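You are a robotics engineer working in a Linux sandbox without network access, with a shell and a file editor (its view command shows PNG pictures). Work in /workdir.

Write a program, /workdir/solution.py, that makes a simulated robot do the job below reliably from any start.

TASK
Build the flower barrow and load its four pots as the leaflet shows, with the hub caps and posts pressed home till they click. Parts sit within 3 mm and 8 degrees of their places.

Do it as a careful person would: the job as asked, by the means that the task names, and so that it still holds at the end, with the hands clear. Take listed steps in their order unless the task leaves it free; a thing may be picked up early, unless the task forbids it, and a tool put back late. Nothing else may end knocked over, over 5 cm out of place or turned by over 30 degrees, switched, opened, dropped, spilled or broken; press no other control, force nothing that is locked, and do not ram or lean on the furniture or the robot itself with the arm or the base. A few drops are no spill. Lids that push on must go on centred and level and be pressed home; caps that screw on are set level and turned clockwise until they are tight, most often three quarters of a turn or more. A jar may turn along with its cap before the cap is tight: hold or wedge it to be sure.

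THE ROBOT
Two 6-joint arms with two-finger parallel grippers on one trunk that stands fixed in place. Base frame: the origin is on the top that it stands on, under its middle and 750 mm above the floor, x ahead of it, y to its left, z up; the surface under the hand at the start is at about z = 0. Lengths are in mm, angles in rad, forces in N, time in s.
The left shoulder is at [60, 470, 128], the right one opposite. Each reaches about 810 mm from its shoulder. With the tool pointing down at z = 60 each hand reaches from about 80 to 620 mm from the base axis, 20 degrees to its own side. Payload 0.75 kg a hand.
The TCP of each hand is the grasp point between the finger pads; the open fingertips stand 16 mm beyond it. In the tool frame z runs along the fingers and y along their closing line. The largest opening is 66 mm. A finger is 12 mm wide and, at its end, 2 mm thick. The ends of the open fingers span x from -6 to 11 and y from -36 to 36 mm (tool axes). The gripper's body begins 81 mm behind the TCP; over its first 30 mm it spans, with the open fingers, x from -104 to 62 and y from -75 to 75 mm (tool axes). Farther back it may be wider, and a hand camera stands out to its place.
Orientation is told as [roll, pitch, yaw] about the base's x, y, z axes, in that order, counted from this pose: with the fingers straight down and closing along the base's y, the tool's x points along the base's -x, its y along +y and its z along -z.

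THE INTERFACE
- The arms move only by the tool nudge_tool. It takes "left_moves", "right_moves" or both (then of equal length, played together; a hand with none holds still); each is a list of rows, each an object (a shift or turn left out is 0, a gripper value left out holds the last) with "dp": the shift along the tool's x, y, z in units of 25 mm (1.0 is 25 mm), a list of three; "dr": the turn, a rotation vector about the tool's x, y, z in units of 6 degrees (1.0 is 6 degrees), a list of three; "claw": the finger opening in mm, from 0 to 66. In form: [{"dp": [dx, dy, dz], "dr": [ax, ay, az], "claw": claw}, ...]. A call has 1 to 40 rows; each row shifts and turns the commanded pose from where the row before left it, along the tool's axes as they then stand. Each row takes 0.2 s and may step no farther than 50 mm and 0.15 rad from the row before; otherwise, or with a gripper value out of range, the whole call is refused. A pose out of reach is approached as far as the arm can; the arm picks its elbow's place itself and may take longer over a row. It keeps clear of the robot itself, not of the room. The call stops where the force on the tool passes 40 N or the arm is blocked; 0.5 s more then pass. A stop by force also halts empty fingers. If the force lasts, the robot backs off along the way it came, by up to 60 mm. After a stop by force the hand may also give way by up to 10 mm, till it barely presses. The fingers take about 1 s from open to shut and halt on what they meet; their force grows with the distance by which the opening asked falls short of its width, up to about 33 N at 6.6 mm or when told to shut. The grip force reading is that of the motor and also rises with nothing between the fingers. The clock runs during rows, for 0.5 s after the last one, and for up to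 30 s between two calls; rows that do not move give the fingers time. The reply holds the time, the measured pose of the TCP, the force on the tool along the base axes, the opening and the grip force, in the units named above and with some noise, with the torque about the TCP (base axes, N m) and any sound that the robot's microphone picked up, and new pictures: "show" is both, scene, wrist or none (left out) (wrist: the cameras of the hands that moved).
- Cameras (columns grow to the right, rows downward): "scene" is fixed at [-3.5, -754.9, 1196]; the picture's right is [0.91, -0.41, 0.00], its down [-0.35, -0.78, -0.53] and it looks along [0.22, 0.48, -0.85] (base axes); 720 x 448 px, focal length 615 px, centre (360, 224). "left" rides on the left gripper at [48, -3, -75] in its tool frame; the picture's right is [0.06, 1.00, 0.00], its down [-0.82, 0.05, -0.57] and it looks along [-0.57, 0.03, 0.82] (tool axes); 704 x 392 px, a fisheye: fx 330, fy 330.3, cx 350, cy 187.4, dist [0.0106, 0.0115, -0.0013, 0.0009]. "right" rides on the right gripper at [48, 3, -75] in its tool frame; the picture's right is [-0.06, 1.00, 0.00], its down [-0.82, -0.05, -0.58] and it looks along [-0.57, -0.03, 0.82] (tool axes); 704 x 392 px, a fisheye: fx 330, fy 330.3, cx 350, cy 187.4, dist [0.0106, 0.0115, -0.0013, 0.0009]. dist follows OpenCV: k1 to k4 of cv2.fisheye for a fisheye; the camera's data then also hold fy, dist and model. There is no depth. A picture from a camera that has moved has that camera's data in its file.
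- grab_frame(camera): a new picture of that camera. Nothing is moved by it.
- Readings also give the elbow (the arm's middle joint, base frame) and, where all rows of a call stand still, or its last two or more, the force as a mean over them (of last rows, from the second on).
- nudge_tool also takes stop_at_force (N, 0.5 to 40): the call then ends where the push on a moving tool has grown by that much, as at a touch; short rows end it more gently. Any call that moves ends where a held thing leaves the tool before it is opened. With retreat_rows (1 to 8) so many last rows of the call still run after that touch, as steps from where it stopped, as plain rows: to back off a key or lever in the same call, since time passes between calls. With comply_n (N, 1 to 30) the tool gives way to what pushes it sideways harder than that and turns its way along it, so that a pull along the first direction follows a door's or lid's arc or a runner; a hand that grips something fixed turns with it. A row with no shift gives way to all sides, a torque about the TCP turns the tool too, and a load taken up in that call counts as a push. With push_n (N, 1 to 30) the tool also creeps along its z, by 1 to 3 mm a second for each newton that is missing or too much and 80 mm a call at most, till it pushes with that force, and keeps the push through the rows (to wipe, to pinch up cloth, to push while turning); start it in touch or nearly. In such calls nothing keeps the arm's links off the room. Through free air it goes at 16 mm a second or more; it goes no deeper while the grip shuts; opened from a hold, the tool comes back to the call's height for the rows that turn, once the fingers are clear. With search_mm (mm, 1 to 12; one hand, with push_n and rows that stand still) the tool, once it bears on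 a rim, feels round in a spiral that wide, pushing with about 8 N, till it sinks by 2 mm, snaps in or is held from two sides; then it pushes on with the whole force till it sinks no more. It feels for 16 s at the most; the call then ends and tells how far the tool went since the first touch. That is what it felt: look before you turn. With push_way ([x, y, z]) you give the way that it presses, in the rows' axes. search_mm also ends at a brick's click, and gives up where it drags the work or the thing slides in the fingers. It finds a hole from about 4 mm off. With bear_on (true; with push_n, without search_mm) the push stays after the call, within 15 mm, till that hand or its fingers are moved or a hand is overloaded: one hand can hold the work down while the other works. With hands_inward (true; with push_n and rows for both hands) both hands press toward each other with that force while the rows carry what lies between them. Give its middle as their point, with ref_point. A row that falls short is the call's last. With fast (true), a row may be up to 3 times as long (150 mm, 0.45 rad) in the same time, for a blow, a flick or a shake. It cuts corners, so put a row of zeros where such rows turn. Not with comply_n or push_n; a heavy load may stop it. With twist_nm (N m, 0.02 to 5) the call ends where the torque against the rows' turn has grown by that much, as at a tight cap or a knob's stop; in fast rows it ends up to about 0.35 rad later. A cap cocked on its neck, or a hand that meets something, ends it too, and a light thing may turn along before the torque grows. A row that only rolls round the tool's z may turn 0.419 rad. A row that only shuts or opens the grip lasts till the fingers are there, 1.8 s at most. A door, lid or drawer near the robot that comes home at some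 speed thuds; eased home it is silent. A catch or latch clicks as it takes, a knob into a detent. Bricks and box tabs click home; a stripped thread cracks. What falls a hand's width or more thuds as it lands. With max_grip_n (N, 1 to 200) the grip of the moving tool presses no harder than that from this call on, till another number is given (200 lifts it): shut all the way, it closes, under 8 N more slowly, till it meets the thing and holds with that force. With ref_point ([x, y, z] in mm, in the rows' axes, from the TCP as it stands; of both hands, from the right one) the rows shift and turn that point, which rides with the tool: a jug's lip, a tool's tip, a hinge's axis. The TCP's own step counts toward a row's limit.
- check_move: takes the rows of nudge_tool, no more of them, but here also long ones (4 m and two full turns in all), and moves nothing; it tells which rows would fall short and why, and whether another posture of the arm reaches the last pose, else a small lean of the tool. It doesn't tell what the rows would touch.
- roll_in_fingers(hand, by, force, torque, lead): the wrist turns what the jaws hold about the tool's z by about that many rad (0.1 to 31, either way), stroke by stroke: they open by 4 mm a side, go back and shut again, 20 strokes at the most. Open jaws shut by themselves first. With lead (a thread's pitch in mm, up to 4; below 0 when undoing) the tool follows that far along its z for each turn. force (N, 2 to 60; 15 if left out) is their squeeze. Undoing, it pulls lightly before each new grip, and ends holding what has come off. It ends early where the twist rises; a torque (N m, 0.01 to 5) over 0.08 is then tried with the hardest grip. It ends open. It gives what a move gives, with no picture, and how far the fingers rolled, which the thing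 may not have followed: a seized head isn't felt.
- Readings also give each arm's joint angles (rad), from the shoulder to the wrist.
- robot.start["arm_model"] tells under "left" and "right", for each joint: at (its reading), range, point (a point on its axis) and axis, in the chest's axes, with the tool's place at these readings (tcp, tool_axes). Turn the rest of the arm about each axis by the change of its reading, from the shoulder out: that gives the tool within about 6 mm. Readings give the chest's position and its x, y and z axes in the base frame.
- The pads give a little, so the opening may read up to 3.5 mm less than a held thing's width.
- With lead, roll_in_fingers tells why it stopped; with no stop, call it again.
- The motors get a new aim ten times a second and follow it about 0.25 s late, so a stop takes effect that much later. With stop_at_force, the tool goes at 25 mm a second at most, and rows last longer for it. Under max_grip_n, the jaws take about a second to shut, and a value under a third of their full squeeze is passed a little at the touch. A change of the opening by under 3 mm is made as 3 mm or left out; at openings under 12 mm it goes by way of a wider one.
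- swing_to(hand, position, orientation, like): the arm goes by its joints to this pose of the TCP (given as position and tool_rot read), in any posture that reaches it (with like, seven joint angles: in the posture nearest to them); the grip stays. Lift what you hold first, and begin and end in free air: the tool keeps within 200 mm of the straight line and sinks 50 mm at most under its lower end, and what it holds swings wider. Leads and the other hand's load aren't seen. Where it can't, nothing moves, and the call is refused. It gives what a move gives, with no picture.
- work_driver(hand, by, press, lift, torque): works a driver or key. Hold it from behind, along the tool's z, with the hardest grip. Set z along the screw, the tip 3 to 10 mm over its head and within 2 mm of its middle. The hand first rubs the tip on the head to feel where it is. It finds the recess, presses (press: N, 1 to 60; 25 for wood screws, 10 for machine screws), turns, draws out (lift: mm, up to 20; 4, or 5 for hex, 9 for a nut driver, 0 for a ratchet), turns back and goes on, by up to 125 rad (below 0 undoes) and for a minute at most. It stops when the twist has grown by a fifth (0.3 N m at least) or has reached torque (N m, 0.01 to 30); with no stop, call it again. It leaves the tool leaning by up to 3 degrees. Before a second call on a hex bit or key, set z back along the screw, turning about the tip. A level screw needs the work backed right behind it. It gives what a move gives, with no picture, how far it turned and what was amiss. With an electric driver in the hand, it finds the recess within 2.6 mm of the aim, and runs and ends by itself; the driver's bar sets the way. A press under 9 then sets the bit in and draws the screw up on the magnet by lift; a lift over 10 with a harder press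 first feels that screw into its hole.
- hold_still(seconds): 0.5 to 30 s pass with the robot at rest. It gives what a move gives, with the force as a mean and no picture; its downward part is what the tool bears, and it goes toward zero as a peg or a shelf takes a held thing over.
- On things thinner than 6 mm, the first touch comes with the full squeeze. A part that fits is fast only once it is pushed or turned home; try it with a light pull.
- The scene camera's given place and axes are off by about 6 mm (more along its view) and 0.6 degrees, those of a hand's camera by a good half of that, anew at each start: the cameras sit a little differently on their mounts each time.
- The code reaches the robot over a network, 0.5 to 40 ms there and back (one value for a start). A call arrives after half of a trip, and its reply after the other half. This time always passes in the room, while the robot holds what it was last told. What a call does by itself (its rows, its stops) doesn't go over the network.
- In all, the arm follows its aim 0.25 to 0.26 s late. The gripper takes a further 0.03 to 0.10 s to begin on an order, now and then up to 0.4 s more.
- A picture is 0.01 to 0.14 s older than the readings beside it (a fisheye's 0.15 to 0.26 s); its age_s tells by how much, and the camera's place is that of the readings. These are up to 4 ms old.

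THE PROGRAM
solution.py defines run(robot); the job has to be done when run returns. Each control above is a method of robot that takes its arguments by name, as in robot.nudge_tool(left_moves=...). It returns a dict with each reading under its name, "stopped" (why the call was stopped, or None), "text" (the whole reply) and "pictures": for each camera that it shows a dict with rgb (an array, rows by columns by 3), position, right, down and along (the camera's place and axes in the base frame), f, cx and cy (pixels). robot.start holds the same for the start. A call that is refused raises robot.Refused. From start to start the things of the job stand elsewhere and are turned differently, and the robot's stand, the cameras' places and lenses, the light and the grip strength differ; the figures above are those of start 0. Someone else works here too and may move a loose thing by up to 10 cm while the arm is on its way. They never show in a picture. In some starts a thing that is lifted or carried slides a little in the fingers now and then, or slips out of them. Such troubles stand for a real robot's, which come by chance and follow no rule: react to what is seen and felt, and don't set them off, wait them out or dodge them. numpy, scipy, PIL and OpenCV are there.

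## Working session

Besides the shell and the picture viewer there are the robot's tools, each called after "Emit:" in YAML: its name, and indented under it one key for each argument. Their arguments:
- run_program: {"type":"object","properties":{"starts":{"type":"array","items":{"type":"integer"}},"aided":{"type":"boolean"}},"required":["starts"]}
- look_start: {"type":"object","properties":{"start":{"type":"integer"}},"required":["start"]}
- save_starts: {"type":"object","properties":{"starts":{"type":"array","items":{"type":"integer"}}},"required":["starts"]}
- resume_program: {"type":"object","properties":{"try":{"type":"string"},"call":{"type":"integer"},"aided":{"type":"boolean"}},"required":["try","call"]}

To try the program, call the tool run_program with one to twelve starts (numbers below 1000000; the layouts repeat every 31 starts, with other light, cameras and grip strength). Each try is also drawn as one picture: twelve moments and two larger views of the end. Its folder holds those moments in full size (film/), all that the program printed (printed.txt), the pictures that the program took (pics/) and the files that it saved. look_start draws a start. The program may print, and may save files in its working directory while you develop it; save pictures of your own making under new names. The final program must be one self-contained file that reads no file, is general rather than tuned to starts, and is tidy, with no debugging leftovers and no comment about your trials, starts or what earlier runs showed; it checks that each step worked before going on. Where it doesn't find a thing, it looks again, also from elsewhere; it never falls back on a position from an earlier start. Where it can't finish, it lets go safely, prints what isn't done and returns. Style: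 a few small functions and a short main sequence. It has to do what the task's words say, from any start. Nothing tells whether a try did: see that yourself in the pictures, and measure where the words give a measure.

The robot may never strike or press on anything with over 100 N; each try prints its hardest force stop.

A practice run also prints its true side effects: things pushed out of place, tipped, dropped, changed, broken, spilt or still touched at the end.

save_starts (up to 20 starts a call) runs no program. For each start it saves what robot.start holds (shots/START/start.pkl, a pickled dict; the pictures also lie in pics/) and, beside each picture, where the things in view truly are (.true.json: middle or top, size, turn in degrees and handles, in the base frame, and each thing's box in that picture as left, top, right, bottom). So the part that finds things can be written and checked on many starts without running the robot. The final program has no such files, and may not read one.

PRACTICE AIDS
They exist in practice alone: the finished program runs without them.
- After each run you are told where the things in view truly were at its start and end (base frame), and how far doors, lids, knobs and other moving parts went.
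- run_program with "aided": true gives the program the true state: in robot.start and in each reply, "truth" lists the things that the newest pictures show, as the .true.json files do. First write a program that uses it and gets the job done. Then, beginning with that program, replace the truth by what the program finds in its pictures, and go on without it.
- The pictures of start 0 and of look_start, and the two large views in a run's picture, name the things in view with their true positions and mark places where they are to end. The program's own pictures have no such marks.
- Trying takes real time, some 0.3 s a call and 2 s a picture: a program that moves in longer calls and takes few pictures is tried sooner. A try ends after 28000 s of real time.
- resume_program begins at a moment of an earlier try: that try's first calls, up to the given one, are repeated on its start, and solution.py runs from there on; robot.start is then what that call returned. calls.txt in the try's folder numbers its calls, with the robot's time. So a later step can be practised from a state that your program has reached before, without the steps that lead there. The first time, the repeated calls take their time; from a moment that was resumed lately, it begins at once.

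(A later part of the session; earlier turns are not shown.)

```bash
cd /workdir; cat src/h_plans.py; cat src/e_things.py
```

```text
# ---------------------------------------------------------------- planning

class Job:
    """A part and its seat on a base, the force to feel for that with, and where and how hard to hold the deck down."""

    def __init__(self, name, seat, base="body", touch=7, steady_at=(), weight=14):
        self.name, self.seat, self.base, self.touch, self.steady_at, self.weight = name, seat, base, touch, steady_at, weight
        self.on_body = seat if base == "body" else AWNING_SEAT @ seat


def on_axle(side, out):
    return shift(-55, side * out, 30) @ spin("x", -90 * side)


AWNING_SEAT = shift(z=148.1)
OVER_AXLE = ((-50, 0, 54), (-50, 22, 54), (-50, -22, 54), (0, 0, 54))
HANDLE_END = ((108, 0, 54), (104, 26, 54), (104, -26, 54))
RIDGE = ((-55, 0, 171), (88, 0, 171))
JOBS = [Job("wheel 1", on_axle(1, 56.3), touch=6, steady_at=OVER_AXLE, weight=18),
        Job("wheel 2", on_axle(-1, 56.3), touch=6, steady_at=OVER_AXLE, weight=18),
        Job("cap 1", on_axle(1, 60.5), touch=6.5, steady_at=OVER_AXLE, weight=25),
        Job("cap 2", on_axle(-1, 60.5), touch=6.5, steady_at=OVER_AXLE, weight=25),
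        Job("white pot", shift(-75, 0, 45)), Job("blue pot", shift(-25, 0, 45)),
        Job("yellow pot", shift(25, 0, 45)), Job("purple pot", shift(75, 0, 45)),
        Job("rail 1", shift(0, -32, 54)), Job("rail 2", shift(0, 32, 54)),
        Job("post 1", shift(-108, 0, 54), steady_at=HANDLE_END), Job("post 2", shift(108, 0, 54)),
        Job("awning", AWNING_SEAT, touch=3.5), Job("sign", shift(z=23), base="awning", touch=4)]
PUSH_FITS = 4
MIDDLE = shift(230)
NO_BALLS = np.zeros((0, 4))


class Way:
    """A way to handle a part: the arm and its hold, the part's spins where it is taken and put, and the other hand's hold."""

    def __init__(self, arm, hold, width, drawback):
        self.arm, self.hold, self.width, self.drawback = arm, hold, width, drawback
        self.taken = self.put = np.eye(4)
        self.steadying = self.filled = None

    def rate_take(self, room, kind, pose):
        poses = [(take_poses(pose @ s @ self.hold), s) for s in kind.spins]
        score, self.taken = max(((ease(self.arm, room, tools, self.width + kind.play), s) for tools, s in poses), key=first)
        return score

    def puts(self, room, kind, place):
        """Yields (ease, spin) for each way round that the part can be put in its place."""
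        for s in kind.spins:
            score = ease(self.arm, room, put_poses(kind, place, s @ self.hold), self.width + 7)
            if score >= 0:
                yield score, s

    def take(self, cell, part, lodged=False):
        """Takes the part, unless it is lodged out of where it is, and gives it the axes that it will have in its place."""
        part.local = part.local @ self.taken @ inverse(self.put)
        cell.park(self.arm.mate)
        if part.parent is not self.arm:
            take_hold(cell, self.arm, part, self.put @ self.hold, self.width)
            if not lodged:
                lift(self.arm)


def all_ways(cell, kind):
    return [Way(arm, *way) for arm, way in product(cell.arms, kind.grips)]


def takes(cell, part, without=()):
    """(ease, way) for each way to have a part in a hand."""
    if part.parent in cell.arms:
        return [(30, Way(part.parent, inverse(part.local), part.parent.width, 0))]
    room = Room(cell.standing([part, *without]))
    ways = [(way.rate_take(room, part.kind, part.pose), way) for way in all_ways(cell, part.kind) if not cell.load(way.arm)]
    return [way for way in ways if way[0] >= 0]


def clearance(one, other):
    """The gap between the larger balls of two arms."""
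    one, other = one[one[:, 3] > 4], other[other[:, 3] > 4]
    return (cdist(one[:, :3], other[:, :3]) - one[:, 3:] - other[:, 3]).min() - 6


class Site:
    """The body at a pose among other things."""

    def __init__(self, pose, things):
        self.pose, self.around, self.room = pose, Room(things), Room(things + [Thing("body", BODY, pose)])
        self.steadyings = cache(self.find_steadyings)

    def find_steadyings(self, arm, spots):
        """The ways, best first, to press on the barrow at one of these spots: (ease, hold, balls that the arm fills)."""
        ways = []
        for (rank, spot), tilt, s in product(enumerate(spots), (0, 20, -20, 38, -38), ROUND[::3]):
            hold = shift(*spot) @ s @ grip((0, 0, 4.5 + abs(tilt) / 20), tilt)
            poses = [self.pose @ hold, backed_off(self.pose @ hold, 1.5)]
            score = ease(arm, self.around, poses, 0) * (1 - rank / 12 - abs(tilt) / 200)
            if score > 0:
                ways.append((score, hold, arm.filled(poses, 0)))
        return sorted(ways, key=first, reverse=True) if spots else [(99, None, None)]

    def rate_fitting(self, job, kind, way, enough=99):
        """How well a part can be fitted this way, with the other hand's help; notes the best spin and help in the way."""
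        best, place = -1.0, self.pose @ job.on_body
        for score, s in way.puts(self.room, kind, place):
            if score > best:
                tools = put_poses(kind, place, s @ way.hold)
                filled = way.arm.filled(tools, way.width + 7)
                filled = np.vstack([filled, move_balls(backed_off(tools[0], 3) @ inverse(tools[0]), filled[-len(filled) // 3:])])
            for its_score, hold, balls in self.steadyings(way.arm.mate, job.steady_at):
                joint_score = min(score, its_score)
                if joint_score <= best:
                    break
                joint_score = joint_score if hold is None else min(joint_score, 2 * clearance(filled, balls))
                if joint_score > max(0, best):
                    best, way.put, way.steadying, way.filled = joint_score, s, hold, filled
            if best > enough:
                break
        return best


def site_of(cell, job):
    """The body where it stands. The fingers fit between the pots, so these don't count for a rail."""
    part, body = cell[job.name], cell["body"]
    pots = [cell[name] for name in POTS if part.kind is RAIL and cell[name].parent is body]
    return Site(body.pose, [thing for thing in cell.standing([part] + pots) if thing is not body])


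def plan_job(cell, job, lodged):
    """The best way to take a part and fit it, or None."""
    part, site, ways = cell[job.name], site_of(cell, job), []
    for take, way in [(30, way) for way in all_ways(cell, part.kind)] if lodged else takes(cell, part):
        put = site.rate_fitting(job, part.kind, way)
        way.taken = way.put if lodged else way.taken
        if put >= 0:
            ways.append((min(take, put) + put / 4 - way.drawback, way))
    return max(ways, key=first, default=(0, None))[1]


def rate_site(site, jobs, takers):
    """How well the jobs can be done at a site, and the balls that the hands then fill."""
    scores, filled = [], []
    for job in jobs:
        kind, ways = takers[job.name]
        best = (-1.0, None)
        for way in ways:
            share = 1 - way.drawback / 80
            if best[0] < 22 * share:
                best = max(best, (site.rate_fitting(job, kind, way, 24) * share, way.filled), key=first)
        if best[0] < 4:
            return -99, None
        scores.append(best[0])
        filled.append(best[1])
    return min(scores) + np.mean(scores) / 2, np.vstack(filled)


def takers_of(cell, job, due):
    """The part's kind, and the ways to hold it in its turn; unless it is due, also those that need it moved first."""
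    part, gone = cell[job.name], [cell["body"]] + [cell[j.name] for j in JOBS[:JOBS.index(job)]]
    direct = [way for score, way in takes(cell, part, gone) if score > 3]
    moved = [Way(way.arm, way.hold, way.width, way.drawback + 30) for way in all_ways(cell, part.kind)]
    return part.kind, sorted(direct + moved * (part.parent is None and not due or not direct), key=lambda way: way.drawback)


def in_the_way(things, spot):
    barrow = Room([Thing("barrow", BARROW, spot)])
    return [t for t in things if t.parent is None and barrow.gap_to(t, t.pose) < (45 if t.kind is AWNING else 20)]


def make_room(cell, jobs):
    """Stands the body where these jobs can be done, after clearing that spot."""
    body = cell["body"]
    things, takers, rated = cell.standing([body]), {job.name: takers_of(cell, job, job is jobs[0]) for job in jobs}, []
    spots = [shift(x, y) @ spin("z", a) for x, y, a in product(range(170, 320, 20), range(-110, 71, 20), range(0, 360, 15))]
    spots.sort(key=lambda spot: norm((spot - MIDDLE)[:2, 3] * [1, 1.3]) + 90 * abs(spot[1, 0]))
    for spot in [level(body.pose)] + spots:
        blocking = in_the_way(things, spot)
        if all(t.kind.grips for t in blocking):
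            score, filled = rate_site(Site(spot, [t for t in things if t not in blocking]), jobs, takers)
            if score > 0:
                drawback = 4 * len(blocking) + apart(spot, MIDDLE) / 15 + 2 * (apart(spot, level(body.pose)) > 0.01)
                rated.append((score - drawback, spot, blocking, filled))
        if len(rated) == 16:
            break
    if not rated:
        raise Trouble("there is no room to work on the barrow")
    _, spot, blocking, filled = max(rated, key=first)
    for thing in sorted(blocking, key=lambda t: t.kind is AWNING):
        move(cell, thing, lambda: free_spots(cell, thing, spot, filled))
    if body.parent or apart(spot, level(body.pose)) > 0.01:
        move(cell, body, lambda: [spot])


def free_spots(cell, thing, barrow_at, filled=NO_BALLS, near=(280, -260)):
    """Yields poses, best first, in which a loose thing can lie clear of everything."""
    room = Room(cell.standing([thing]) + [Thing("barrow", BARROW, barrow_at)], filled)
    for rest in [rest for rest in thing.kind.rests if rest[2, 3] < 15]:
        turns = [0] if thing.kind.pegs.size == 3 and rest[2, 2] == 1 else range(0, 180, 30)
        spots = [shift(x, y) @ spin("z", a) @ rest for x, y, a in product(range(120, 500, 25), range(-440, 300, 25), turns)]
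        spots = [(room.gap_to(thing, spot), spot) for spot in spots]
        yield from (spot for gap, spot in sorted(spots, key=lambda way: apart(way[1], shift(*near)) / 12 - min(60, way[0])) if gap > 25)


def carry(cell, thing, spots):
    """Picks a thing up and stands it on the first of these spots that can be reached; tells whether there was one."""
    room, ways = Room(cell.standing([thing])), takes(cell, thing)
    for spot in islice(spots, 200 * bool(ways)):
        puts = [(min(take, put) - way.drawback, way, s) for take, way in ways for put, s in way.puts(room, thing.kind, spot) if put > 3]
        if puts:
            _, way, way.put = max(puts, key=first)
            way.take(cell, thing)
            set_down(cell, way.arm, thing, spot)
            return True
    return False


def empty_hands(cell, but=None):
    """Puts down whatever else the hands hold."""
    for arm in cell.arms:
        load = cell.load(arm)
        if load not in (None, but) and not carry(cell, load, free_spots(cell, load, cell["body"].pose)):
            shed(cell, arm)


def move(cell, thing, spots):
    """Carries a thing to one of the spots that a function gives, after emptying the hands if need be."""
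    if not carry(cell, thing, spots()):
        empty_hands(cell, thing)
        if not carry(cell, thing, spots()):
            raise Trouble(f"the {thing.name} can't be moved")


def meeting_poses(giver, given, taken):
    """The poses of a part, in the air between the arms, at which hands with these two holds can meet."""
    down, across = unit(given[:3, 2] + taken[:3, 2]), unit(given[:3, 2] - taken[:3, 2]) * giver.side
    axes = np.eye(4)
    axes[:3, :3] = [np.cross(across, -down), across, -down]
    spots = (shift(220, 0, 170), shift(220, 0, 270), shift(240, -150, 170)) if abs(given[:3, 2] @ taken[:3, 2]) < 0.6 else ()
    return [spot @ spin("z", a) @ axes for spot, a in product(spots, (0, 25, -25))]


def hand_over(cell, part, wanted):
    """Passes a part to the other hand, which takes it in one of the wanted ways; tells whether that could be done."""
    room, kind, meetings = Room(cell.standing([part])), part.kind, []
    for (take, give), way, s in product(takes(cell, part), wanted, kind.spins[::len(kind.spins) // 12 + 1]):
        given, taken = give.taken @ give.hold, s @ way.hold
        if way.arm is give.arm.mate and norm(apply(given, PINCH) - apply(taken, PINCH)) > 30:
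            for pose in meeting_poses(give.arm, given, taken):
                giving, taking = [pose @ given, backed_off(pose @ given, 1.3)], take_poses(pose @ taken)
                score = min(take, ease(give.arm, room, giving, OPEN), ease(way.arm, room, taking, OPEN))
                if score > 0:
                    score = min(score, 12 + 2 * clearance(give.arm.filled(giving, give.width), way.arm.filled(taking, way.width)))
                    meetings.append((score - way.drawback / 2, score, give, way, taken, pose))
    _, score, give, way, taken, pose = max(meetings, key=first, default=[0] * 6)
    if score > 0:
        give.put = give.taken
        give.take(cell, part)
        cell.travel(give.arm, pose @ inverse(part.local))
        sight_load(cell, give.arm.look(), part)
        take_hold(cell, way.arm, part, taken, way.width)
        withdraw(give.arm, give.width + 16)
    return score > 0


def make_way(cell, job):
    """Lays the part elsewhere, passes it to the other hand or moves the barrow, so that a job becomes possible."""
    part, site, body = cell[job.name], site_of(cell, job), cell["body"]
    wanted = [way for way in all_ways(cell, part.kind) if site.rate_fitting(job, part.kind, way, 15) > 2]
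    if wanted:
        room, near = Room(cell.standing([part])), (200, np.mean([way.arm.shoulder[1] for way in wanted]) / 3)
        spots = free_spots(cell, part, body.pose, near=near) if part.kind not in (RAIL, SIGN) else ()
        if carry(cell, part, (spot for spot in spots if any(way.rate_take(room, part.kind, spot) > 10 for way in wanted))):
            return
    if not hand_over(cell, part, wanted):
        make_room(cell, JOBS[JOBS.index(job):])


# ---------------------------------------------------------------- the things

UPRIGHT = [np.eye(4)]
ROUND = [spin("z", a) for a in range(0, 360, 15)]
EITHER_WAY = ROUND[::12]
LEANS = (0, 12, -12, 24, -24)
FLAT = spin("x", 90)


class Kind:
    """What parts of one sort have in common.

    bulk: rough boxes (x, y and z ranges) or upright cylinders (radius, z range) to keep clear of
    grips: the ways to hold it, as (tool pose in its axes, width there, drawback)
    spins: the turns that leave it looking the same
    rests: the ways it can lie on the table
    pegs: the points that must meet their holes, and depth: how far these go in
    play: how much wider than the part the fingers open to take it
    snaps: whether it clicks home
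    """

    def __init__(self, shape, bulk, grips=(), spins=EITHER_WAY, rests=UPRIGHT, pegs=(), depth=0, play=14, snaps=False):
        self.shape, self.grips, self.spins, self.rests = shape, grips, spins, rests
        self.pegs, self.depth, self.play, self.snaps = np.array(pegs, float), depth, play, snaps
        self.bulk, skin = [], Shape(11)
        for *across, zs in bulk:
            ranges = np.array([*across, zs] if len(across) == 2 else [(-across[0], across[0])] * 2 + [zs], float)
            self.bulk.append((shift(*ranges.mean(1)), np.diff(ranges).ravel() / 2, len(across) == 1))
            if len(across) == 2:
                skin.box(*ranges)
            else:
                for z in np.linspace(*zs, 2 + (zs[1] - zs[0]) // 15):
                    skin.ring(z * Z, Z, across[0])
        self.balls = np.c_[skin.points, np.zeros(len(skin.points))]


def grips(pinch, width, tilts, drawback=0, axes=np.eye(4)):
    """Grips at a point, the first tilt being the best."""
    return [(axes @ grip(pinch, tilt), width, drawback + abs(tilt - tilts[0]) / 5) for tilt in tilts]


def flat_grips(pinch, width):
    """Grips across a plate that lies on either face, at either end."""
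    x, y, z = pinch
    return [way for i, k in product(SIDES, SIDES) for way in grips((i * x, k * y, z), width, (0,), 15, spin("x", 90 * k))]


def pot_kind(clay, flowers):
    return Kind(pot_shape(clay, flowers), [(21.5, (0, 36)), (15, (36, 50))], grips((0, 0, 30), 42.5, LEANS + (35, -35)), ROUND,
                UPRIGHT + [shift(z=11.6) @ spin("y", 71)], [(0, 0, 0)], 9)


BODY = Kind(body_shape(), [((-120, 120), (-40, 40), (0, 54)), ((-63, -47), (-69, 69), (22, 38)), ((120, 162), (-32, 32), (44, 53))],
            grips((0, 0, 53.5), 20, LEANS, 0, spin("z", 90)) + grips((0, 0, 53.5), 20, LEANS, 0, spin("z", -90)), UPRIGHT, play=20)
BLOCK = Kind(block_shape(), [((-85, 85), (-100, 100), (0, 20))])
WHEEL = Kind(wheel_shape(), [(29, (-4, 4))], grips((0, 0, 20), 8, (0,), 0, FLAT) + grips((0, 0, 3.5), 58, (50, 45), 10),
             ROUND + [spin("x", 180) @ s for s in ROUND], [shift(z=4), shift(z=29) @ FLAT], [(0, 0, 0)], 16)
CAP = Kind(cap_shape(), [(9, (0, 16))], grips((0, 0, 11.5), 18, (54, 50, 46)) + grips((0, 0, 9), 18, LEANS + (35, -35), 5),
           ROUND, UPRIGHT + [shift(z=9) @ FLAT], [(0, 0, 0)], 8, 18, True)
POTS = {"white pot": pot_kind(PALE, PINK), "blue pot": pot_kind(BLUE, YELLOW),
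        "yellow pot": pot_kind(YELLOW, PURPLE), "purple pot": pot_kind(PURPLE, PALE)}
RAIL = Kind(rail_shape(), [((-85, 85), (-3, 3), (-8, 25))],
            [way for x in (0, 50, -50) for way in grips((x, 0, 18), 6, (0, -8, 8), abs(x) / 8)] + flat_grips((43.6, 12, 2), 24.5),
            rests=[shift(z=3) @ FLAT], pegs=[(65, 0, -8), (-65, 0, -8)], depth=8)
POST = Kind(post_shape(), [(6, (-8, 116))], grips((0, 0, 66), 12, LEANS) + grips((-2, 0, 66), 12, (45,), 12) + grips((2, 0, 66), 12, (-45,), 12),
            ROUND, [shift(y=54, z=6) @ FLAT], [(0, 0, -8)], 8, 18, True)
AWNING = Kind(awning_shape(), [((-122, 122), (-30, 30), (0, 23))],
              [way for x in (0, 45, -45, 85, -85) for way in grips((x, 0, 9), 59, LEANS, abs(x) / 3)], pegs=[(108, 0, 11), (-108, 0, 11)], depth=11)
SIGN = Kind(sign_shape(), [((-35, 35), (-2, 2), (-9, 24))],
            [way for x in (0, 16, -16) for way in grips((x, 0, 15), 4, LEANS, abs(x) / 4)] + flat_grips((24, 12, 3), 24),
            rests=[shift(z=2) @ FLAT], pegs=[(10, 0, -9), (-10, 0, -9)], depth=9)
LEAFLET = Kind(leaflet_shape(), [((15 * i, 193), (-213, 213), (0, 29 * i + 29)) for i in range(9)])
STAND = Kind(Shape(), [(48, (0, 110)), ((-250, 15), (-28, 28), (0, 600))])
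FOOT = Kind(Shape(), [(104, (0, 18)), (74, (0, 85)), (62, (0, 170)), ((-200, -60), (-52, 52), (0, 65))])
UNSEEN = Kind(Shape(), [((-100, 700), (-650, 650), (0, 140)), ((440, 700), (-340, 340), (0, 200)), ((475, 700), (-340, 340), (0, 265))])
BARROW = Kind(Shape(), [((-122, 122), (-40, 40), (0, 170)), ((-84, -26), (-78, 78), (0, 59)), ((120, 162), (-32, 32), (0, 53))])

ON_TABLE = {"body": BODY, "block": BLOCK, "awning": AWNING, "leaflet": LEAFLET, **POTS, "cap 1": CAP, "cap 2": CAP}
ON_BLOCK = {"wheel 1": (WHEEL, shift(46, 78, 37) @ FLAT), "wheel 2": (WHEEL, shift(-40, 78, 37) @ FLAT),
            "rail 1": (RAIL, shift(0, -75, 20)), "rail 2": (RAIL, shift(0, -30, 20)),
            "post 1": (POST, shift(0, 25, 20)), "post 2": (POST, shift(-55, 25, 20)), "sign": (SIGN, shift(52, 25, 20))}


class Thing:
    """A thing with its pose relative to what carries it: another thing, a hand or (None) the table.

    While it is lost, its pose is where it was last; its homes are the (carrier, pose) that it may have dropped into.
    """

    def __init__(self, name, kind, local=np.eye(4), parent=None, lost=False):
        self.name, self.kind, self.local, self.parent, self.lost = name, kind, local, parent, lost
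        self.homes = [(parent, local)] if parent else []

    @property
    def pose(self):
        return self.local if self.parent is None else self.parent.pose @ self.local

    @property
    def root(self):
        return self.parent.root if isinstance(self.parent, Thing) else self

    def put(self, pose, parent):
        self.local, self.parent = rigid(pose if parent is None else inverse(parent.pose) @ pose), parent

    def rides_on(self, carrier):
        return self is carrier or self.parent is carrier or isinstance(self.parent, Thing) and self.parent.rides_on(carrier)

    def ground(self):
        """Takes out the small tilt and rise that sightings have given to the body or the block under it."""
        if self.root.kind in (BODY, BLOCK) and self.root.parent is None:
            self.root.local = level(self.root.local)


class Room:
    """What an arm has to keep clear of: the table, these things, and the balls that cover the other arm."""

    def __init__(self, things, others=np.zeros((0, 4))):
        bulk = [(thing.pose @ box, half, round_) for thing in things for box, half, round_ in thing.kind.bulk]
        self.frames = np.array([inverse(box)[:3] for box, _, _ in bulk]).reshape(-1, 3, 4)
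        self.halves = np.array([half for _, half, _ in bulk]).reshape(-1, 3)
        self.rounds, self.others = np.array([round_ for _, _, round_ in bulk], bool), others

    def gap(self, balls, fine=False, table=True):
        """The least clearance; if fine, that of small balls counts for more, as fingertips may go near."""
        middle = balls[:, :3].mean(0)
        reach = norm(balls[:, :3] - middle).max() + 70
        near = norm(np.maximum(abs(self.frames @ np.append(middle, 1)) - self.halves, 0)) < reach
        gaps = balls[:, 2] if table else np.full(len(balls), 99.0)
        if near.any():
            local = abs(self.frames[near, :, :3] @ balls[:, :3].T + self.frames[near, :, 3:])
            rounds = self.rounds[near]
            local[rounds, 0], local[rounds, 1] = np.hypot(local[rounds, 0], local[rounds, 1]), 0
            out = local - self.halves[near, :, None]
            gaps = np.minimum(gaps, (np.sqrt((np.maximum(out, 0) ** 2).sum(1)) + np.minimum(out.max(1), 0)).min(0))
        others = self.others[norm(self.others[:, :3] - middle) < reach + 55]
        if len(others):
            gaps = np.minimum(gaps, (cdist(balls[:, :3], others[:, :3]) - others[:, 3] - 6).min(1))
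        gaps = gaps - balls[:, 3]
        return (gaps / np.clip(balls[:, 3] / 6, 0.25, 1)).min() if fine else gaps.min()

    def gap_to(self, thing, pose):
        return self.gap(move_balls(pose, thing.kind.balls), table=False)


class Cell:
    """The two arms and all that is known of the table; clicks has an entry for each push fit that was heard to go home."""

    def __init__(self, robot):
        self.clicks = []
        self.left, self.right = self.arms = Arm(robot, "left", self.clicks), Arm(robot, "right", self.clicks)
        self.left.mate, self.right.mate = self.right, self.left
        self.things = [Thing(name, kind, shift(z=-999), lost=True) for name, kind in ON_TABLE.items()]
        self.things += [Thing(name, kind, slot, self["block"]) for name, (kind, slot) in ON_BLOCK.items()]
        self.things += [Thing("foot", FOOT, shift(*arm.shoulder[:2])) for arm in self.arms]
        self.things += [Thing("stand", STAND), Thing("unseen", UNSEEN)]
        self.dice, self.ready, self.done, self.handled = np.random.default_rng(0), False, [], self["body"]

    def __getitem__(self, name):
        return next(thing for thing in self.things if thing.name == name)

    def riders(self, carrier):
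        return [thing for thing in self.things if thing.rides_on(carrier)]

    def load(self, arm):
        return next((thing for thing in self.things if thing.parent is arm), None)

    @property
    def free_arms(self):
        return [arm for arm in self.arms if not self.load(arm)] or self.arms

    def laden_hand(self, arm):
        back = inverse(arm.pose)
        return np.vstack([hand_balls(round(arm.width))] + [move_balls(back @ t.pose, t.kind.balls) for t in self.riders(arm)])

    def room(self, arm):
        return Room([t for t in self.things if not t.rides_on(arm)], arm.mate.filled([arm.mate.pose], arm.mate.width))

    def standing(self, without=()):
        """The things that no hand holds."""
        return [t for t in self.things if t.root.parent is None and not any(map(t.rides_on, without))]

    def scenery(self, without=()):
        shape = Shape()
        for thing in self.things:
            if not (thing in without or thing.lost or thing.root.lost):
                shape.include(thing.kind.shape, thing.pose)
        return shape

    def figure(self, thing):
        """A thing's shape with what it carries. Fitted parts add edges, but wheels wobble and pickets are too much alike."""
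        shape, fitted = copy(thing.kind.shape), [job.name for job in self.done if self[job.name].kind not in (WHEEL, RAIL)]
        for rider in self.riders(thing):
            if not (rider is thing or rider.lost):
                shape.include(rider.kind.shape, inverse(thing.pose) @ rider.pose, rider.name in fitted)
        return shape

    def cover(self, view, without=()):
        """Everything that may hide something in a view."""
        return self.scenery(without).include(view.hands)

    def route(self, arm, goal):
        """Joint angles that lead to the goal, clear of everything."""
        room, hand, start = self.room(arm), self.laden_hand(arm), arm.joints

        def gap_at(joints):
            pose = arm.forward(joints)
            return pose, min(room.gap(arm.balls(joints, hand)), foot_gap(pose))

        def clear(joints, ends=(gap_at(start), gap_at(goal))):
            pose, gap = gap_at(joints)
            return gap > min(14, *(its_gap - 1.5 + 0.15 * apart(pose, end) for end, its_gap in ends))

        def passable(a, b):
            return all(map(clear, self.dice.permutation(between(arm, [a, b]))))

        if passable(start, goal):
            return between(arm, [start, goal])
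        trees = [[start]], [[goal]]
        for attempt in range(600):
            mine, theirs = trees[attempt % 2], trees[1 - attempt % 2]
            if attempt < 10:
                way, corner = mine[0], raised(arm, mine[0][0], 110 + 50 * (attempt // 2))
            else:
                way = mine[self.dice.integers(len(mine))]
                corner = withdrawn(arm, way[-1], self.dice)
            if corner is not None and passable(way[-1], corner):
                mine.append(way + [corner])
                for other in sorted(theirs, key=lambda other: len(other) + norm(other[-1] - corner))[:5]:
                    if passable(corner, other[-1]):
                        return between(arm, (mine[-1] + other[::-1])[::1 - 2 * (attempt % 2)])
        raise NoWay(f"the {arm.name} arm finds no clear way")

    def travel(self, arm, goal):
        joints = arm.backward(goal)
        if comfort(joints) < -0.05:
            raise Trouble(f"the {arm.name} arm can't reach its goal")
        arm.follow(self.route(arm, joints))

    def park(self, arm):
        rest = shift(250, -420 * arm.side, 290) @ DOWN
        if apart(arm.pose, rest) > 40:
            self.travel(arm, rest)

    def park_both(self):
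        with suppress(NoWay):
            self.park(self.right)
        self.park(self.left)
        self.park(self.right)


def raised(arm, joints, height):
    """The joints with the tool lifted to this height, drawn in as far as the reach demands."""
    pose = arm.forward(joints)
    inward = unit((arm.shoulder - pose[:3, 3]) * [1, 1, 0])
    for draw in range(0, 160, 10):
        lifted = arm.backward(shift(*draw * inward + max(0, height - pose[2, 3]) * Z) @ pose)
        if height > pose[2, 3] and comfort(lifted) >= min(0, comfort(joints)) and abs(lifted - joints).max() < 1.6:
            return lifted
    return None


def withdrawn(arm, joints, dice):
    """The joints after a random step, most often up, back along the tool or toward the shoulder."""
    pose = arm.forward(joints)
    ways = np.array([Z, -pose[:3, 2], unit((arm.shoulder - pose[:3, 3]) * [1, 1, 0]), unit(dice.normal(size=3))])
    moved = arm.backward(shift(*dice.random(4) ** 2 * 130 @ ways) @ pose)
    if moved is None or abs(moved - joints).max() > 1.6:
        return None
    return np.clip(moved + dice.normal(0, [0.1, 0, 0, 0.3, 0.3, 0.8]) * (dice.random() < 0.4), LOWEST, HIGHEST)


def between(arm, corners):
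    """Short steps from corner to corner, with a pause at each."""
    path = []
    for a, b in zip(corners, corners[1:]):
        count = int(max(apart(arm.forward(a), arm.forward(b)) / 32, abs(b - a).max() / 0.125)) + 1
        path += [a + (b - a) * (i + 1) / count for i in range(count)] + [b]
    return path[:-1]
```

```bash
cd /workdir; cat src/fa_seeing.py; cat dev/wrap.py | head -150; cat lv.sh lr.sh
```

```text
# ---------------------------------------------------------------- looking

ROUGH = (12, 12, 2, 1, 1, 6)
LOOSE = (6, 6, 1.5, 0.6, 0.6, 4)
NUDGED = (2, 2, 0.7, 0.3, 0.3, 1)
SEATED = (2, 2, 2, 3, 3, 3)
HELD = (1.5, 0.4, 1.5, 1.5, 4, 1)
END_ON = (0.1, 0.4, 0.1, 1.5, 0.1, 1)
SIDE_ON = (5, 0.2, 2, 0.5, 4, 0.2)
WATCHED = (4, 4, 3, 0.6, 0.6, 1)


def calibrate_mount(arm):
    """Finds where the camera truly sits, from the open fingers in its picture."""
    view = arm.look()
    fit = Fit(view, fingers_shape(arm.width), arm.pose, (6, 6, 6, 0.2, 0.2, 0.2), Shape(), (30, 22, 16, 12, 8, 5, 3, 2, 2))
    arm.mount = inverse(fit.pose) @ view.pose


def vantage(target, distance, course, tilt, side):
    """The tool's pose from which the camera has a target in the free part of its picture."""
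    facing = shift(*target) @ spin("z", course) @ spin("y", -tilt) @ spin("x", side)
    return facing @ DOWN @ shift(0.34 * distance - 48, 0, 75 - 0.94 * distance)


def viewpoints(cell, arm, targets, distances, tilts, clearance=35):
    """Random tool poses, within reach and clear of everything, that look at these targets."""
    room, hand = cell.room(arm), cell.laden_hand(arm)
    for target in targets:
        tool = vantage(target, *cell.dice.uniform(*zip(distances, (-180, 180), tilts, (-18, 18))))
        joints = arm.backward(tool)
        if comfort(joints) > 0.12 and foot_gap(tool) > 20 and room.gap(arm.balls(joints, hand)) > clearance:
            yield tool


def imagined(arm, tool, scenery):
    """The camera as it would be with the tool at this pose, and all that would block its sight."""
    lens = copy(arm.view)
    lens.pose = tool @ arm.mount
    return lens, copy(scenery).include(fingers_shape(arm.width), tool)


def look_at(cell, things, arms, distances=(150, 280), across=None, clearance=25):
    """Goes to where one of these hands sees the most of all these things, best along the way across; gives that hand."""
    middle, ways = np.mean([apply(t.pose, t.kind.balls[:, :3].mean(0)) for t in things if t.kind is not BODY or len(things) == 1], 0), []
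    for arm in arms:
        sceneries = [cell.scenery([thing]).include(arm.mate.hand_shape(arm.mate.joints)) for thing in things]
        for tool in islice(viewpoints(cell, arm, [middle] * 600, distances, (-55, 35), clearance), 25):
            merit = 1 if across is None else (across @ unit((tool @ arm.mount)[:3, 3] - middle)) ** 2
            for thing, scenery in zip(things, sceneries):
                lens, cover = imagined(arm, tool, scenery)
                merit *= len(Edges(lens, thing.kind.shape, thing.pose, cover).points) ** (1 if thing is things[0] else 0.5)
            ways.append((merit / (1 + norm(arm.backward(tool) - arm.joints) / 10), arm, tool))
    if not ways:
        raise Trouble(f"no hand can get a look at the {things[0].name}")
    _, arm, tool = max(ways, key=first)
    cell.travel(arm, tool)
    return arm


def best_fit(view, shape, guess, spread, cover, starts, axes):
    """Fits a shape near the guess and, while that isn't clearly right, from these ever wider groups of starts."""
    def fit(start, reaches):
        return Fit(view, shape, start, spread, cover, reaches, axes)

    def merit(result):
        return result.quality ** 2 * result.count

    best = max(fit(guess, (3, 2)), fit(guess, (8, 5, 3, 2)), key=merit)
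    for enough, group in zip((0.7, 0.55), starts):
        if best.quality < enough and not best.hidden:
            wide = fit(max((fit(guess @ axes @ start @ inverse(axes), (12, 8, 5, 3)) for start in group), key=merit).pose, (3, 2))
            best = wide if merit(wide) > 1.3 * merit(best) else best
    return best


def search(cell, view, thing, spread, doubt=0):
    """The best fit of a thing that may be this far from where it is expected; the spread is in level axes."""
    pace = 0.05 * apart(view.pose, thing.pose)
    steps = np.arange(-(doubt // pace), doubt // pace + 1) * pace
    starts = [[shift(x, y) @ spin("z", a) for x, y, a in product(steps, steps, turns)] for turns in ((0,), (-6, 6)) if doubt]
    axes = inverse(thing.pose) @ shift(*thing.pose[:3, 3])
    return best_fit(view, cell.figure(thing), thing.pose, spread, cell.cover(view, cell.riders(thing)), starts, axes)


def sight(cell, view, thing, spread, doubt=0, alone=False):
    """Corrects where a thing stands, along with what carries it unless alone; gives the fit."""
    fit = search(cell, view, thing, spread, doubt)
    if fit.good:
        moved = thing if alone else thing.root
        moved.put(fit.pose @ inverse(thing.pose) @ moved.pose, moved.parent)
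    return fit


def sight_load(cell, view, part, spread=HELD, slides=(4, 9)):
    """Corrects how a part lies in the fingers, where it may have slid and turned; gives the fit."""
    starts = [[shift(x, 0, z) @ spin("y", a) for x, z, a in product((-far, 0, far), (-far, 0, far), np.arange(-1, 1.1, 4 / far) * far * 3)]
              for far in slides]
    fit = best_fit(view, part.kind.shape, part.pose, spread, cell.cover(view, [part]), starts, inverse(part.local) @ shift(*PINCH))
    if fit.good:
        part.put(fit.pose, part.parent)
    return fit


def slopes_of(image):
    """How steeply an image changes along its rows and along its columns."""
    return np.dstack([norm(np.atleast_3d(cv2.Sobel(image, cv2.CV_32F, *way))) for way in ((1, 0), (0, 1))])


def sight_rail(cell, view, rail):
    """Corrects the pose of a rail, seen from the side, by its even face and sharp outline; tells whether it was seen."""
    eye = apply(inverse(rail.pose), view.pose[:3, 3])
    x, z = np.meshgrid(np.arange(-112, 112.1, 0.5), np.arange(-22, 38.1, 0.5))
    spots = np.dstack([x, np.full_like(x, 2.6 * np.sign(eye[1])), z])
    rays, depth = unit(spots - eye).reshape(-1, 3), norm(spots - eye)
    hit = rail.kind.shape.cast(eye, rays)[0].reshape(x.shape)
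    hidden = cell.cover(view, [rail]).cast(view.pose[:3, 3], rays @ rail.pose[:3, :3].T, 1)[0].reshape(x.shape) < depth
    shown = (view.shows(view.project(apply(rail.pose, spots))) & ~hidden)[..., None]
    face, whole = (cv2.GaussianBlur(np.float32(mask), (0, 0), 1.2) for mask in (abs(hit - depth) < 2.5, np.isfinite(hit)))
    outline = (slopes_of(face) / 2 + slopes_of(whole)) * shown * np.where((z < 3) | (abs(x) > 83), 2, 1)[..., None]
    even, found = (face > 0.95)[..., None] * shown, []
    pattern = np.float32(outline / (outline.sum((0, 1)) + 300) - even / (2 * even.sum() + 600))[20:-20, 36:-36]
    for tilt in np.arange(-12, 12.1, 0.5):
        pose = rail.pose @ spin("y", tilt)
        edges = np.tanh(slopes_of(np.log(sample(view.rgb, view.project(apply(pose, spots))) + 20)) / 0.6)
        _, score, _, (i, j) = cv2.minMaxLoc(cv2.matchTemplate(edges, pattern, cv2.TM_CCORR))
        found.append((score, pose @ shift(i / 2 - 18, 0, j / 2 - 10)))
    score, pose = max(found, key=first)
    if score > 0.45:
        rail.put(pose, rail.parent)
    return score > 0.45


def solve_offsets(cell, sightings):
    """Finds the joint offsets, and the body's place, that best explain how the body was seen; gives the misfit."""
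    body = cell["body"]

    def place(x):
        return shift(x[12], x[13]) @ body.pose @ turn("z", x[14] / 100)

    def misfit(x):
        offsets, back = dict(zip(cell.arms, x[:12].reshape(2, 6) / 100)), inverse(place(x))
        errors = [untwist(back @ arm.forward(raw + offsets[arm]) @ arm.mount @ seen) * [1.4, 1.4, 1.4, 130, 200, 250]
                  for arm, raw, seen in sightings]
        return np.concatenate(errors + [x[:12] / np.tile([2.5, 1.2, 1.2, 4, 3, 4], 2)])

    best = least_squares(misfit, np.concatenate([arm.offsets * 100 for arm in cell.arms] + [np.zeros(3)]), loss="soft_l1")
    cell.left.offsets, cell.right.offsets = best.x[:12].reshape(2, 6) / 100
    body.local = place(best.x)
    return abs(best.fun).max()


def calibrate_joints(cell):
    """Each hand looks at the body from several sides; the readings are corrected till the views agree."""
    body, sightings, misfit = cell["body"], [], 99
    body.ground()
    for arm in cell.arms:
        tools = viewpoints(cell, arm, [apply(body.pose, (0, 0, 50))] * 600, (235, 320), (-35, 35), 25)
        choice, visited, seen = list(map(arm.backward, tools)), [arm.joints], 0
        while seen < 6 and len(visited) < min(seen + 6, len(choice)):
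            visited.append(max(choice, key=lambda q: norm((q - visited) * [1, 1, 1, 1.5, 1, 0.5]).min()))
            cell.travel(arm, arm.forward(visited[-1]))
            view = arm.look()
            fit = search(cell, view, body, (30, 30, 12, 3, 3, 5), 30 if seen < 2 else 15)
            if fit.quality > 0.6 and fit.count > 100:
                sightings.append((arm, arm.raw, inverse(view.pose) @ fit.pose))
                misfit, seen = solve_offsets(cell, sightings), seen + 1
        cell.park(arm)
        if seen < 4 or misfit > 12:
            raise Trouble(f"the {arm.name} hand's views of the body don't agree")


"""dev harness: tracing, overlays, truth comparison, state dumps"""
import os; os.environ['OMP_NUM_THREADS']='1'; os.environ['OPENBLAS_NUM_THREADS']='1'
import sys,time,pickle,traceback,json,numpy as np,cv2
import barrow as B
from base import watchdog
np.set_printoptions(precision=1,suppress=True,linewidth=200)
class S: calls=0; t=0; depth=0; truth=[]; n=0; cell=None; f=None; t0=time.time(); view=None; last={}; quiet=0; troubles=[]; failed=[]; done=[]; pecks=[]
def log(*a):
    if S.f is None: S.f=open('log.txt','a'); os.makedirs('o',exist_ok=True)
    print('%4d %6.1f '%(S.calls,S.t)+'  '*S.depth+' '.join(str(x) for x in a),file=S.f,flush=True)
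class Proxy:
    def __init__(s,r): s.r=r; s.start=r.start; s.Refused=r.Refused
    def __getattr__(s,n):
        if n.startswith('__') or n=='r': raise AttributeError(n)
        f=getattr(s.r,n)
        def call(**k):
            if S.calls>S.limit: raise KeyboardInterrupt('call limit')
            o=f(**k); S.calls+=1; S.t=o.get('t',S.t); S.last=o
            if o.get('pictures'): S.truth=o.get('truth') or []
            extra=[l for l in o['text'].split('\n') if not l.startswith(('left_','right_','t:','chest','left joints','right joints'))]
            if o.get('stopped') or any(w in o['text'].lower() for w in ('click','sound','thud','short','heard')): log('!!',o.get('stopped'),'|'.join(extra)[:400])
            return o
        return call
    def __getstate__(s): return {}
CENTRE={id(B.BODY):((21,0,27),'barrow body'),id(B.BLOCK):((0,0,10),'drilled block'),id(B.WHEEL):((0,0,0),'pink wheel'),id(B.CAP):((0,0,8),'hub cap'),id(B.LEAFLET):((96,0,132),'leaflet'),
 id(B.RAIL):((0,0,8.2),'picket rail'),id(B.POST):((0,0,54),'awning post'),id(B.AWNING):((0,0,11.5),'striped awning'),id(B.SIGN):((0,0,7.5),'shop sign')}
for n,k in B.POTS.items(): CENTRE[id(k)]=((0,0,25),n.replace(' ',' flower '))
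def true_of(t):
    if id(t.kind) not in CENTRE: return None
    c,n=CENTRE[id(t.kind)]; p=B.apply(t.pose,c); c=[x for x in S.truth if n in x['name']]
    if not c: return None
    x=min(c,key=lambda x:B.norm(np.array(x['centre'])-p)); return p,x
def cmp(t):
    r=true_of(t)
    if r is None: return ''
    p,x=r; m=180 if t.kind is not B.BODY else 360
    return ' [est-true %s yaw %.1f tilt %.1f/%s]'%(p-x['centre'],(np.degrees(B.heading(t.pose))-x['yaw']-90*(t.kind is B.LEAFLET)+m/2)%m-m/2,np.degrees(np.arccos(np.clip(t.pose[2,2],-1,1))),x.get('tilt'))
def six(P): v=B.untwist(P); return np.r_[v[:3],np.degrees(v[3:])]
def nm(a):
    if isinstance(a,(B.Thing,B.Arm,B.Job)): return a.name
    if isinstance(a,np.ndarray) and a.shape==(4,4): return str(a[:3,3])
    if isinstance(a,(int,float,str)): return str(a)[:12]
    if isinstance(a,list) and a and isinstance(a[0],B.Thing): return ','.join(t.name for t in a)
    return ''
def trace(name,after=None,owner=B):
    if not hasattr(owner,name): return
    f=getattr(owner,name)
    def g(*a,**k):
        log(name,*[x for x in map(nm,a) if x]); S.depth+=1
        try:
            r=f(*a,**k)
            if after: after(r,*a)
            return r
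        except B.Trouble as e:
            if not hasattr(e,'logged'): e.logged=1; log('TROUBLE',e); S.troubles.append('%d:%s'%(S.calls,str(e)[4:50]))
            raise
        finally: S.depth-=1
    setattr(owner,name,g)
def draw(view,shape,pose,cover,col):
    if not hasattr(view,'img'): return
    try: e=B.Edges(view,shape,pose,cover)
    except Exception: return
    for p in e.pixels(pose): cv2.circle(view.img,(int((p[0]*2+.5)*8),int((p[1]*2+.5)*8)),8,col,-1,cv2.LINE_AA,3)
    cv2.imwrite('o/%03d.jpg'%view.n,view.img,[cv2.IMWRITE_JPEG_QUALITY,85])
def dumpcell():
    c=S.cell; pn=lambda p:getattr(p,'name',None)
    return dict(things=[(t.name,t.local,pn(t.parent)) for t in c.things],more=[(t.lost,[(pn(p),l) for p,l in t.homes]) for t in c.things],
        arms=[{k:v for k,v in a.__dict__.items() if k not in('robot','view','mate')} for a in c.arms],extra={k:v for k,v in c.__dict__.items() if k not in('things','arms','left','right','robot','done','handled')})
def kind_of(n): return B.POTS[n] if n in B.POTS else B.UNSEEN if n=='unknown' else getattr(B,[w for w in n.split() if isinstance(getattr(B,w.upper(),0),B.Kind)][0].upper())
def loadcell(c,d):
    c.things=[B.Thing(n,kind_of(n),L) for n,L,p in d['things']]
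    P=lambda p:c.left if p=='left' else c.right if p=='right' else c[p] if p else None
    for t,(n,L,p) in zip(c.things,d['things']): t.parent=P(p)
    for t,(lost,homes) in zip(c.things,d.get('more',[])): t.lost=lost; t.homes=[(P(p),l) for p,l in homes]
    for a,x in zip(c.arms,d['arms']): a.__dict__.update(x)
    c.__dict__.update(d.get('extra',{}))
    for a in c.arms: a.clicks=c.clicks
def force(arm): return np.array(S.last.get(arm.name+'_force',(0,0,0)))
def install(limit=2500):
    S.limit=limit
    _V=B.View.__init__
    def V(s,picture,*a): _V(s,picture,*a); s.picture=picture
    B.View.__init__=V
    _look=B.Arm.look
    def look(s,*a,**k):
        v=_look(s,*a,**k); S.n+=1; v.n=S.n; S.view=v; v.truth=S.truth
        v.img=cv2.resize(v.picture['rgb'][...,::-1],None,fx=2,fy=2,interpolation=cv2.INTER_CUBIC)
        log('LOOK #%d'%v.n,s.name); cv2.imwrite('o/%03d.jpg'%v.n,v.img,[cv2.IMWRITE_JPEG_QUALITY,85])
        pic=dict(v.picture); pic['rgb']=cv2.imencode('.png',pic['rgb'])[1]
        pickle.dump(dict(pic=pic,pose=v.pose,arm=s.name,cell=dumpcell(),truth=S.truth,call=S.calls),open('o/%03d.pkl'%v.n,'wb')); return v
    B.Arm.look=look
    _follow=B.Arm.follow
    def follow(s,path,*a,**k):
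        try: return _follow(s,path,*a,**k)
        finally:
            g=getattr(s,'goal',None); G=g[0] if g else s.forward(path[-1]); log('move',s.name[0],len(path),'to',B.apply(G,B.PINCH),'err',B.apply(s.pose,B.PINCH)-B.apply(G,B.PINCH),'rot',six(B.inverse(G)@s.pose)[3:],'F',force(s),'w',s.width,'push %s'%g[1] if g else '')
    B.Arm.follow=follow
    _claw=B.Arm.set_claw
    def claw(s,w,**k): _claw(s,w,**k); log('claw',s.name[0],w,'->',s.width,'F',force(s))
    B.Arm.set_claw=claw
    def sighted(f):
        def g(cell,view,thing,*a,**k):
            before=thing.pose; r=f(cell,view,thing,*a,**k)
            if S.quiet: return r
            P=S.fit.pose
            log(f.__name__,thing.name,'q %.2f n %d'%(S.fit.quality,S.fit.count),'moved',six(B.inverse(before)@P),cmp(B.Thing('',thing.kind,P)))
            draw(view,cell.figure(thing),P,cell.cover(view,cell.riders(thing)),(0,255,255) if thing.parent in cell.arms else (0,0,255)); return r
        return g
    for n in ('search','sight_load'): setattr(B,n,sighted(getattr(B,n)))
    _sr=B.sight_rail
    def sr(cell,view,t):
        before=t.pose; r=_sr(cell,view,t); log('sight_rail',r,'moved',six(B.inverse(before)@t.pose),cmp(t)); draw(view,t.kind.shape,t.pose,cell.cover(view,[t]),(0,255,255)); return r
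    B.sight_rail=sr
    _bf=B.best_fit
    def bf(*a,**k): S.fit=_bf(*a,**k); return S.fit
    B.best_fit=bf
    _detect=B.detect
    def detect(cell,views,t):
        S.quiet=1
        try: q=_detect(cell,views,t)
        finally: S.quiet=0
        keep=S.truth; S.truth=[x for v in views for x in v.truth]
        log('detect',t.name,'q %.2f %s on %s'%(q,t.pose[:3,3],nm(t.parent)),cmp(t)); S.truth=keep; return q
    B.detect=detect
    def offs(s):
        if S.fitting and S.fitting.part.parent is s: log('   offsets',*S.fitting.offsets(),'mateF',force(s.mate))
    _press=B.Arm.press
    def press(s,steps,*a):
        s.goal=steps[-1]
        try: _press(s,steps,*a)
        finally: s.goal=None
        offs(s)
    B.Arm.press=press; S.fitting=None
    _push=B.Arm.push
    def push(s,way,f,*a,**k):
        p=s.pose
        try: _push(s,way,f,*a,**k)
        finally: log('PUSH',s.name[0],f,'moved',B.apply(s.pose,B.PINCH)-B.apply(p,B.PINCH),'rot',six(B.inverse(p)@s.pose)[3:],'F',force(s)); offs(s)
    B.Arm.push=push
    _relax=B.Arm.relax
    def relax(s):
        p=s.pose; _relax(s); log('relax',s.name[0],'moved',B.apply(s.pose,B.PINCH)-B.apply(p,B.PINCH),'F',force(s),'REFUSED' if s.aim is s.told else '')
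    B.Arm.relax=relax
    def after(n):
        def g(r,s,*a):
            S.fitting=s; log('->',n,r,'offsets',*s.offsets())
            if n=='peck': S.pecks.append(s.part.name[0].upper() if r else s.part.name[0])
        return g
    for n in ('peck','push_home','look','witness','approach','home','back_out','watch'): trace(n,after(n),B.Fitting)
    for n in TRACED: trace(n)
#!/bin/sh
# lv.sh RUN START PATTERN NLINES
grep -A${4:-60} -m1 -e "$3" /workdir/runs/$1_start$2/log.txt | cut -c1-5,12- | sed -e 's/  */ /g' -e 's/\[ /[/g' -e 's/ \]/]/g' -e 's/-0\. /0 /g' -e 's/-0\.\]/0]/g' -e 's/est-true //' -e 's/rot \[[^]]*\] //' | cut -c1-${5:-150}
#!/bin/sh
# lr.sh RUN START FROM TO [width]
awk -v a=$3 -v b=$4 '$1>=a && $1<=b' /workdir/runs/$1_start$2/log.txt | cut -c1-5,12- | sed -e 's/  */ /g' -e 's/\[ /[/g' -e 's/ \]/]/g' -e 's/-0\. /0 /g' -e 's/-0\.\]/0]/g' -e 's/est-true //' -e 's/rot \[[^]]*\] //' | cut -c1-${5:-150}
```

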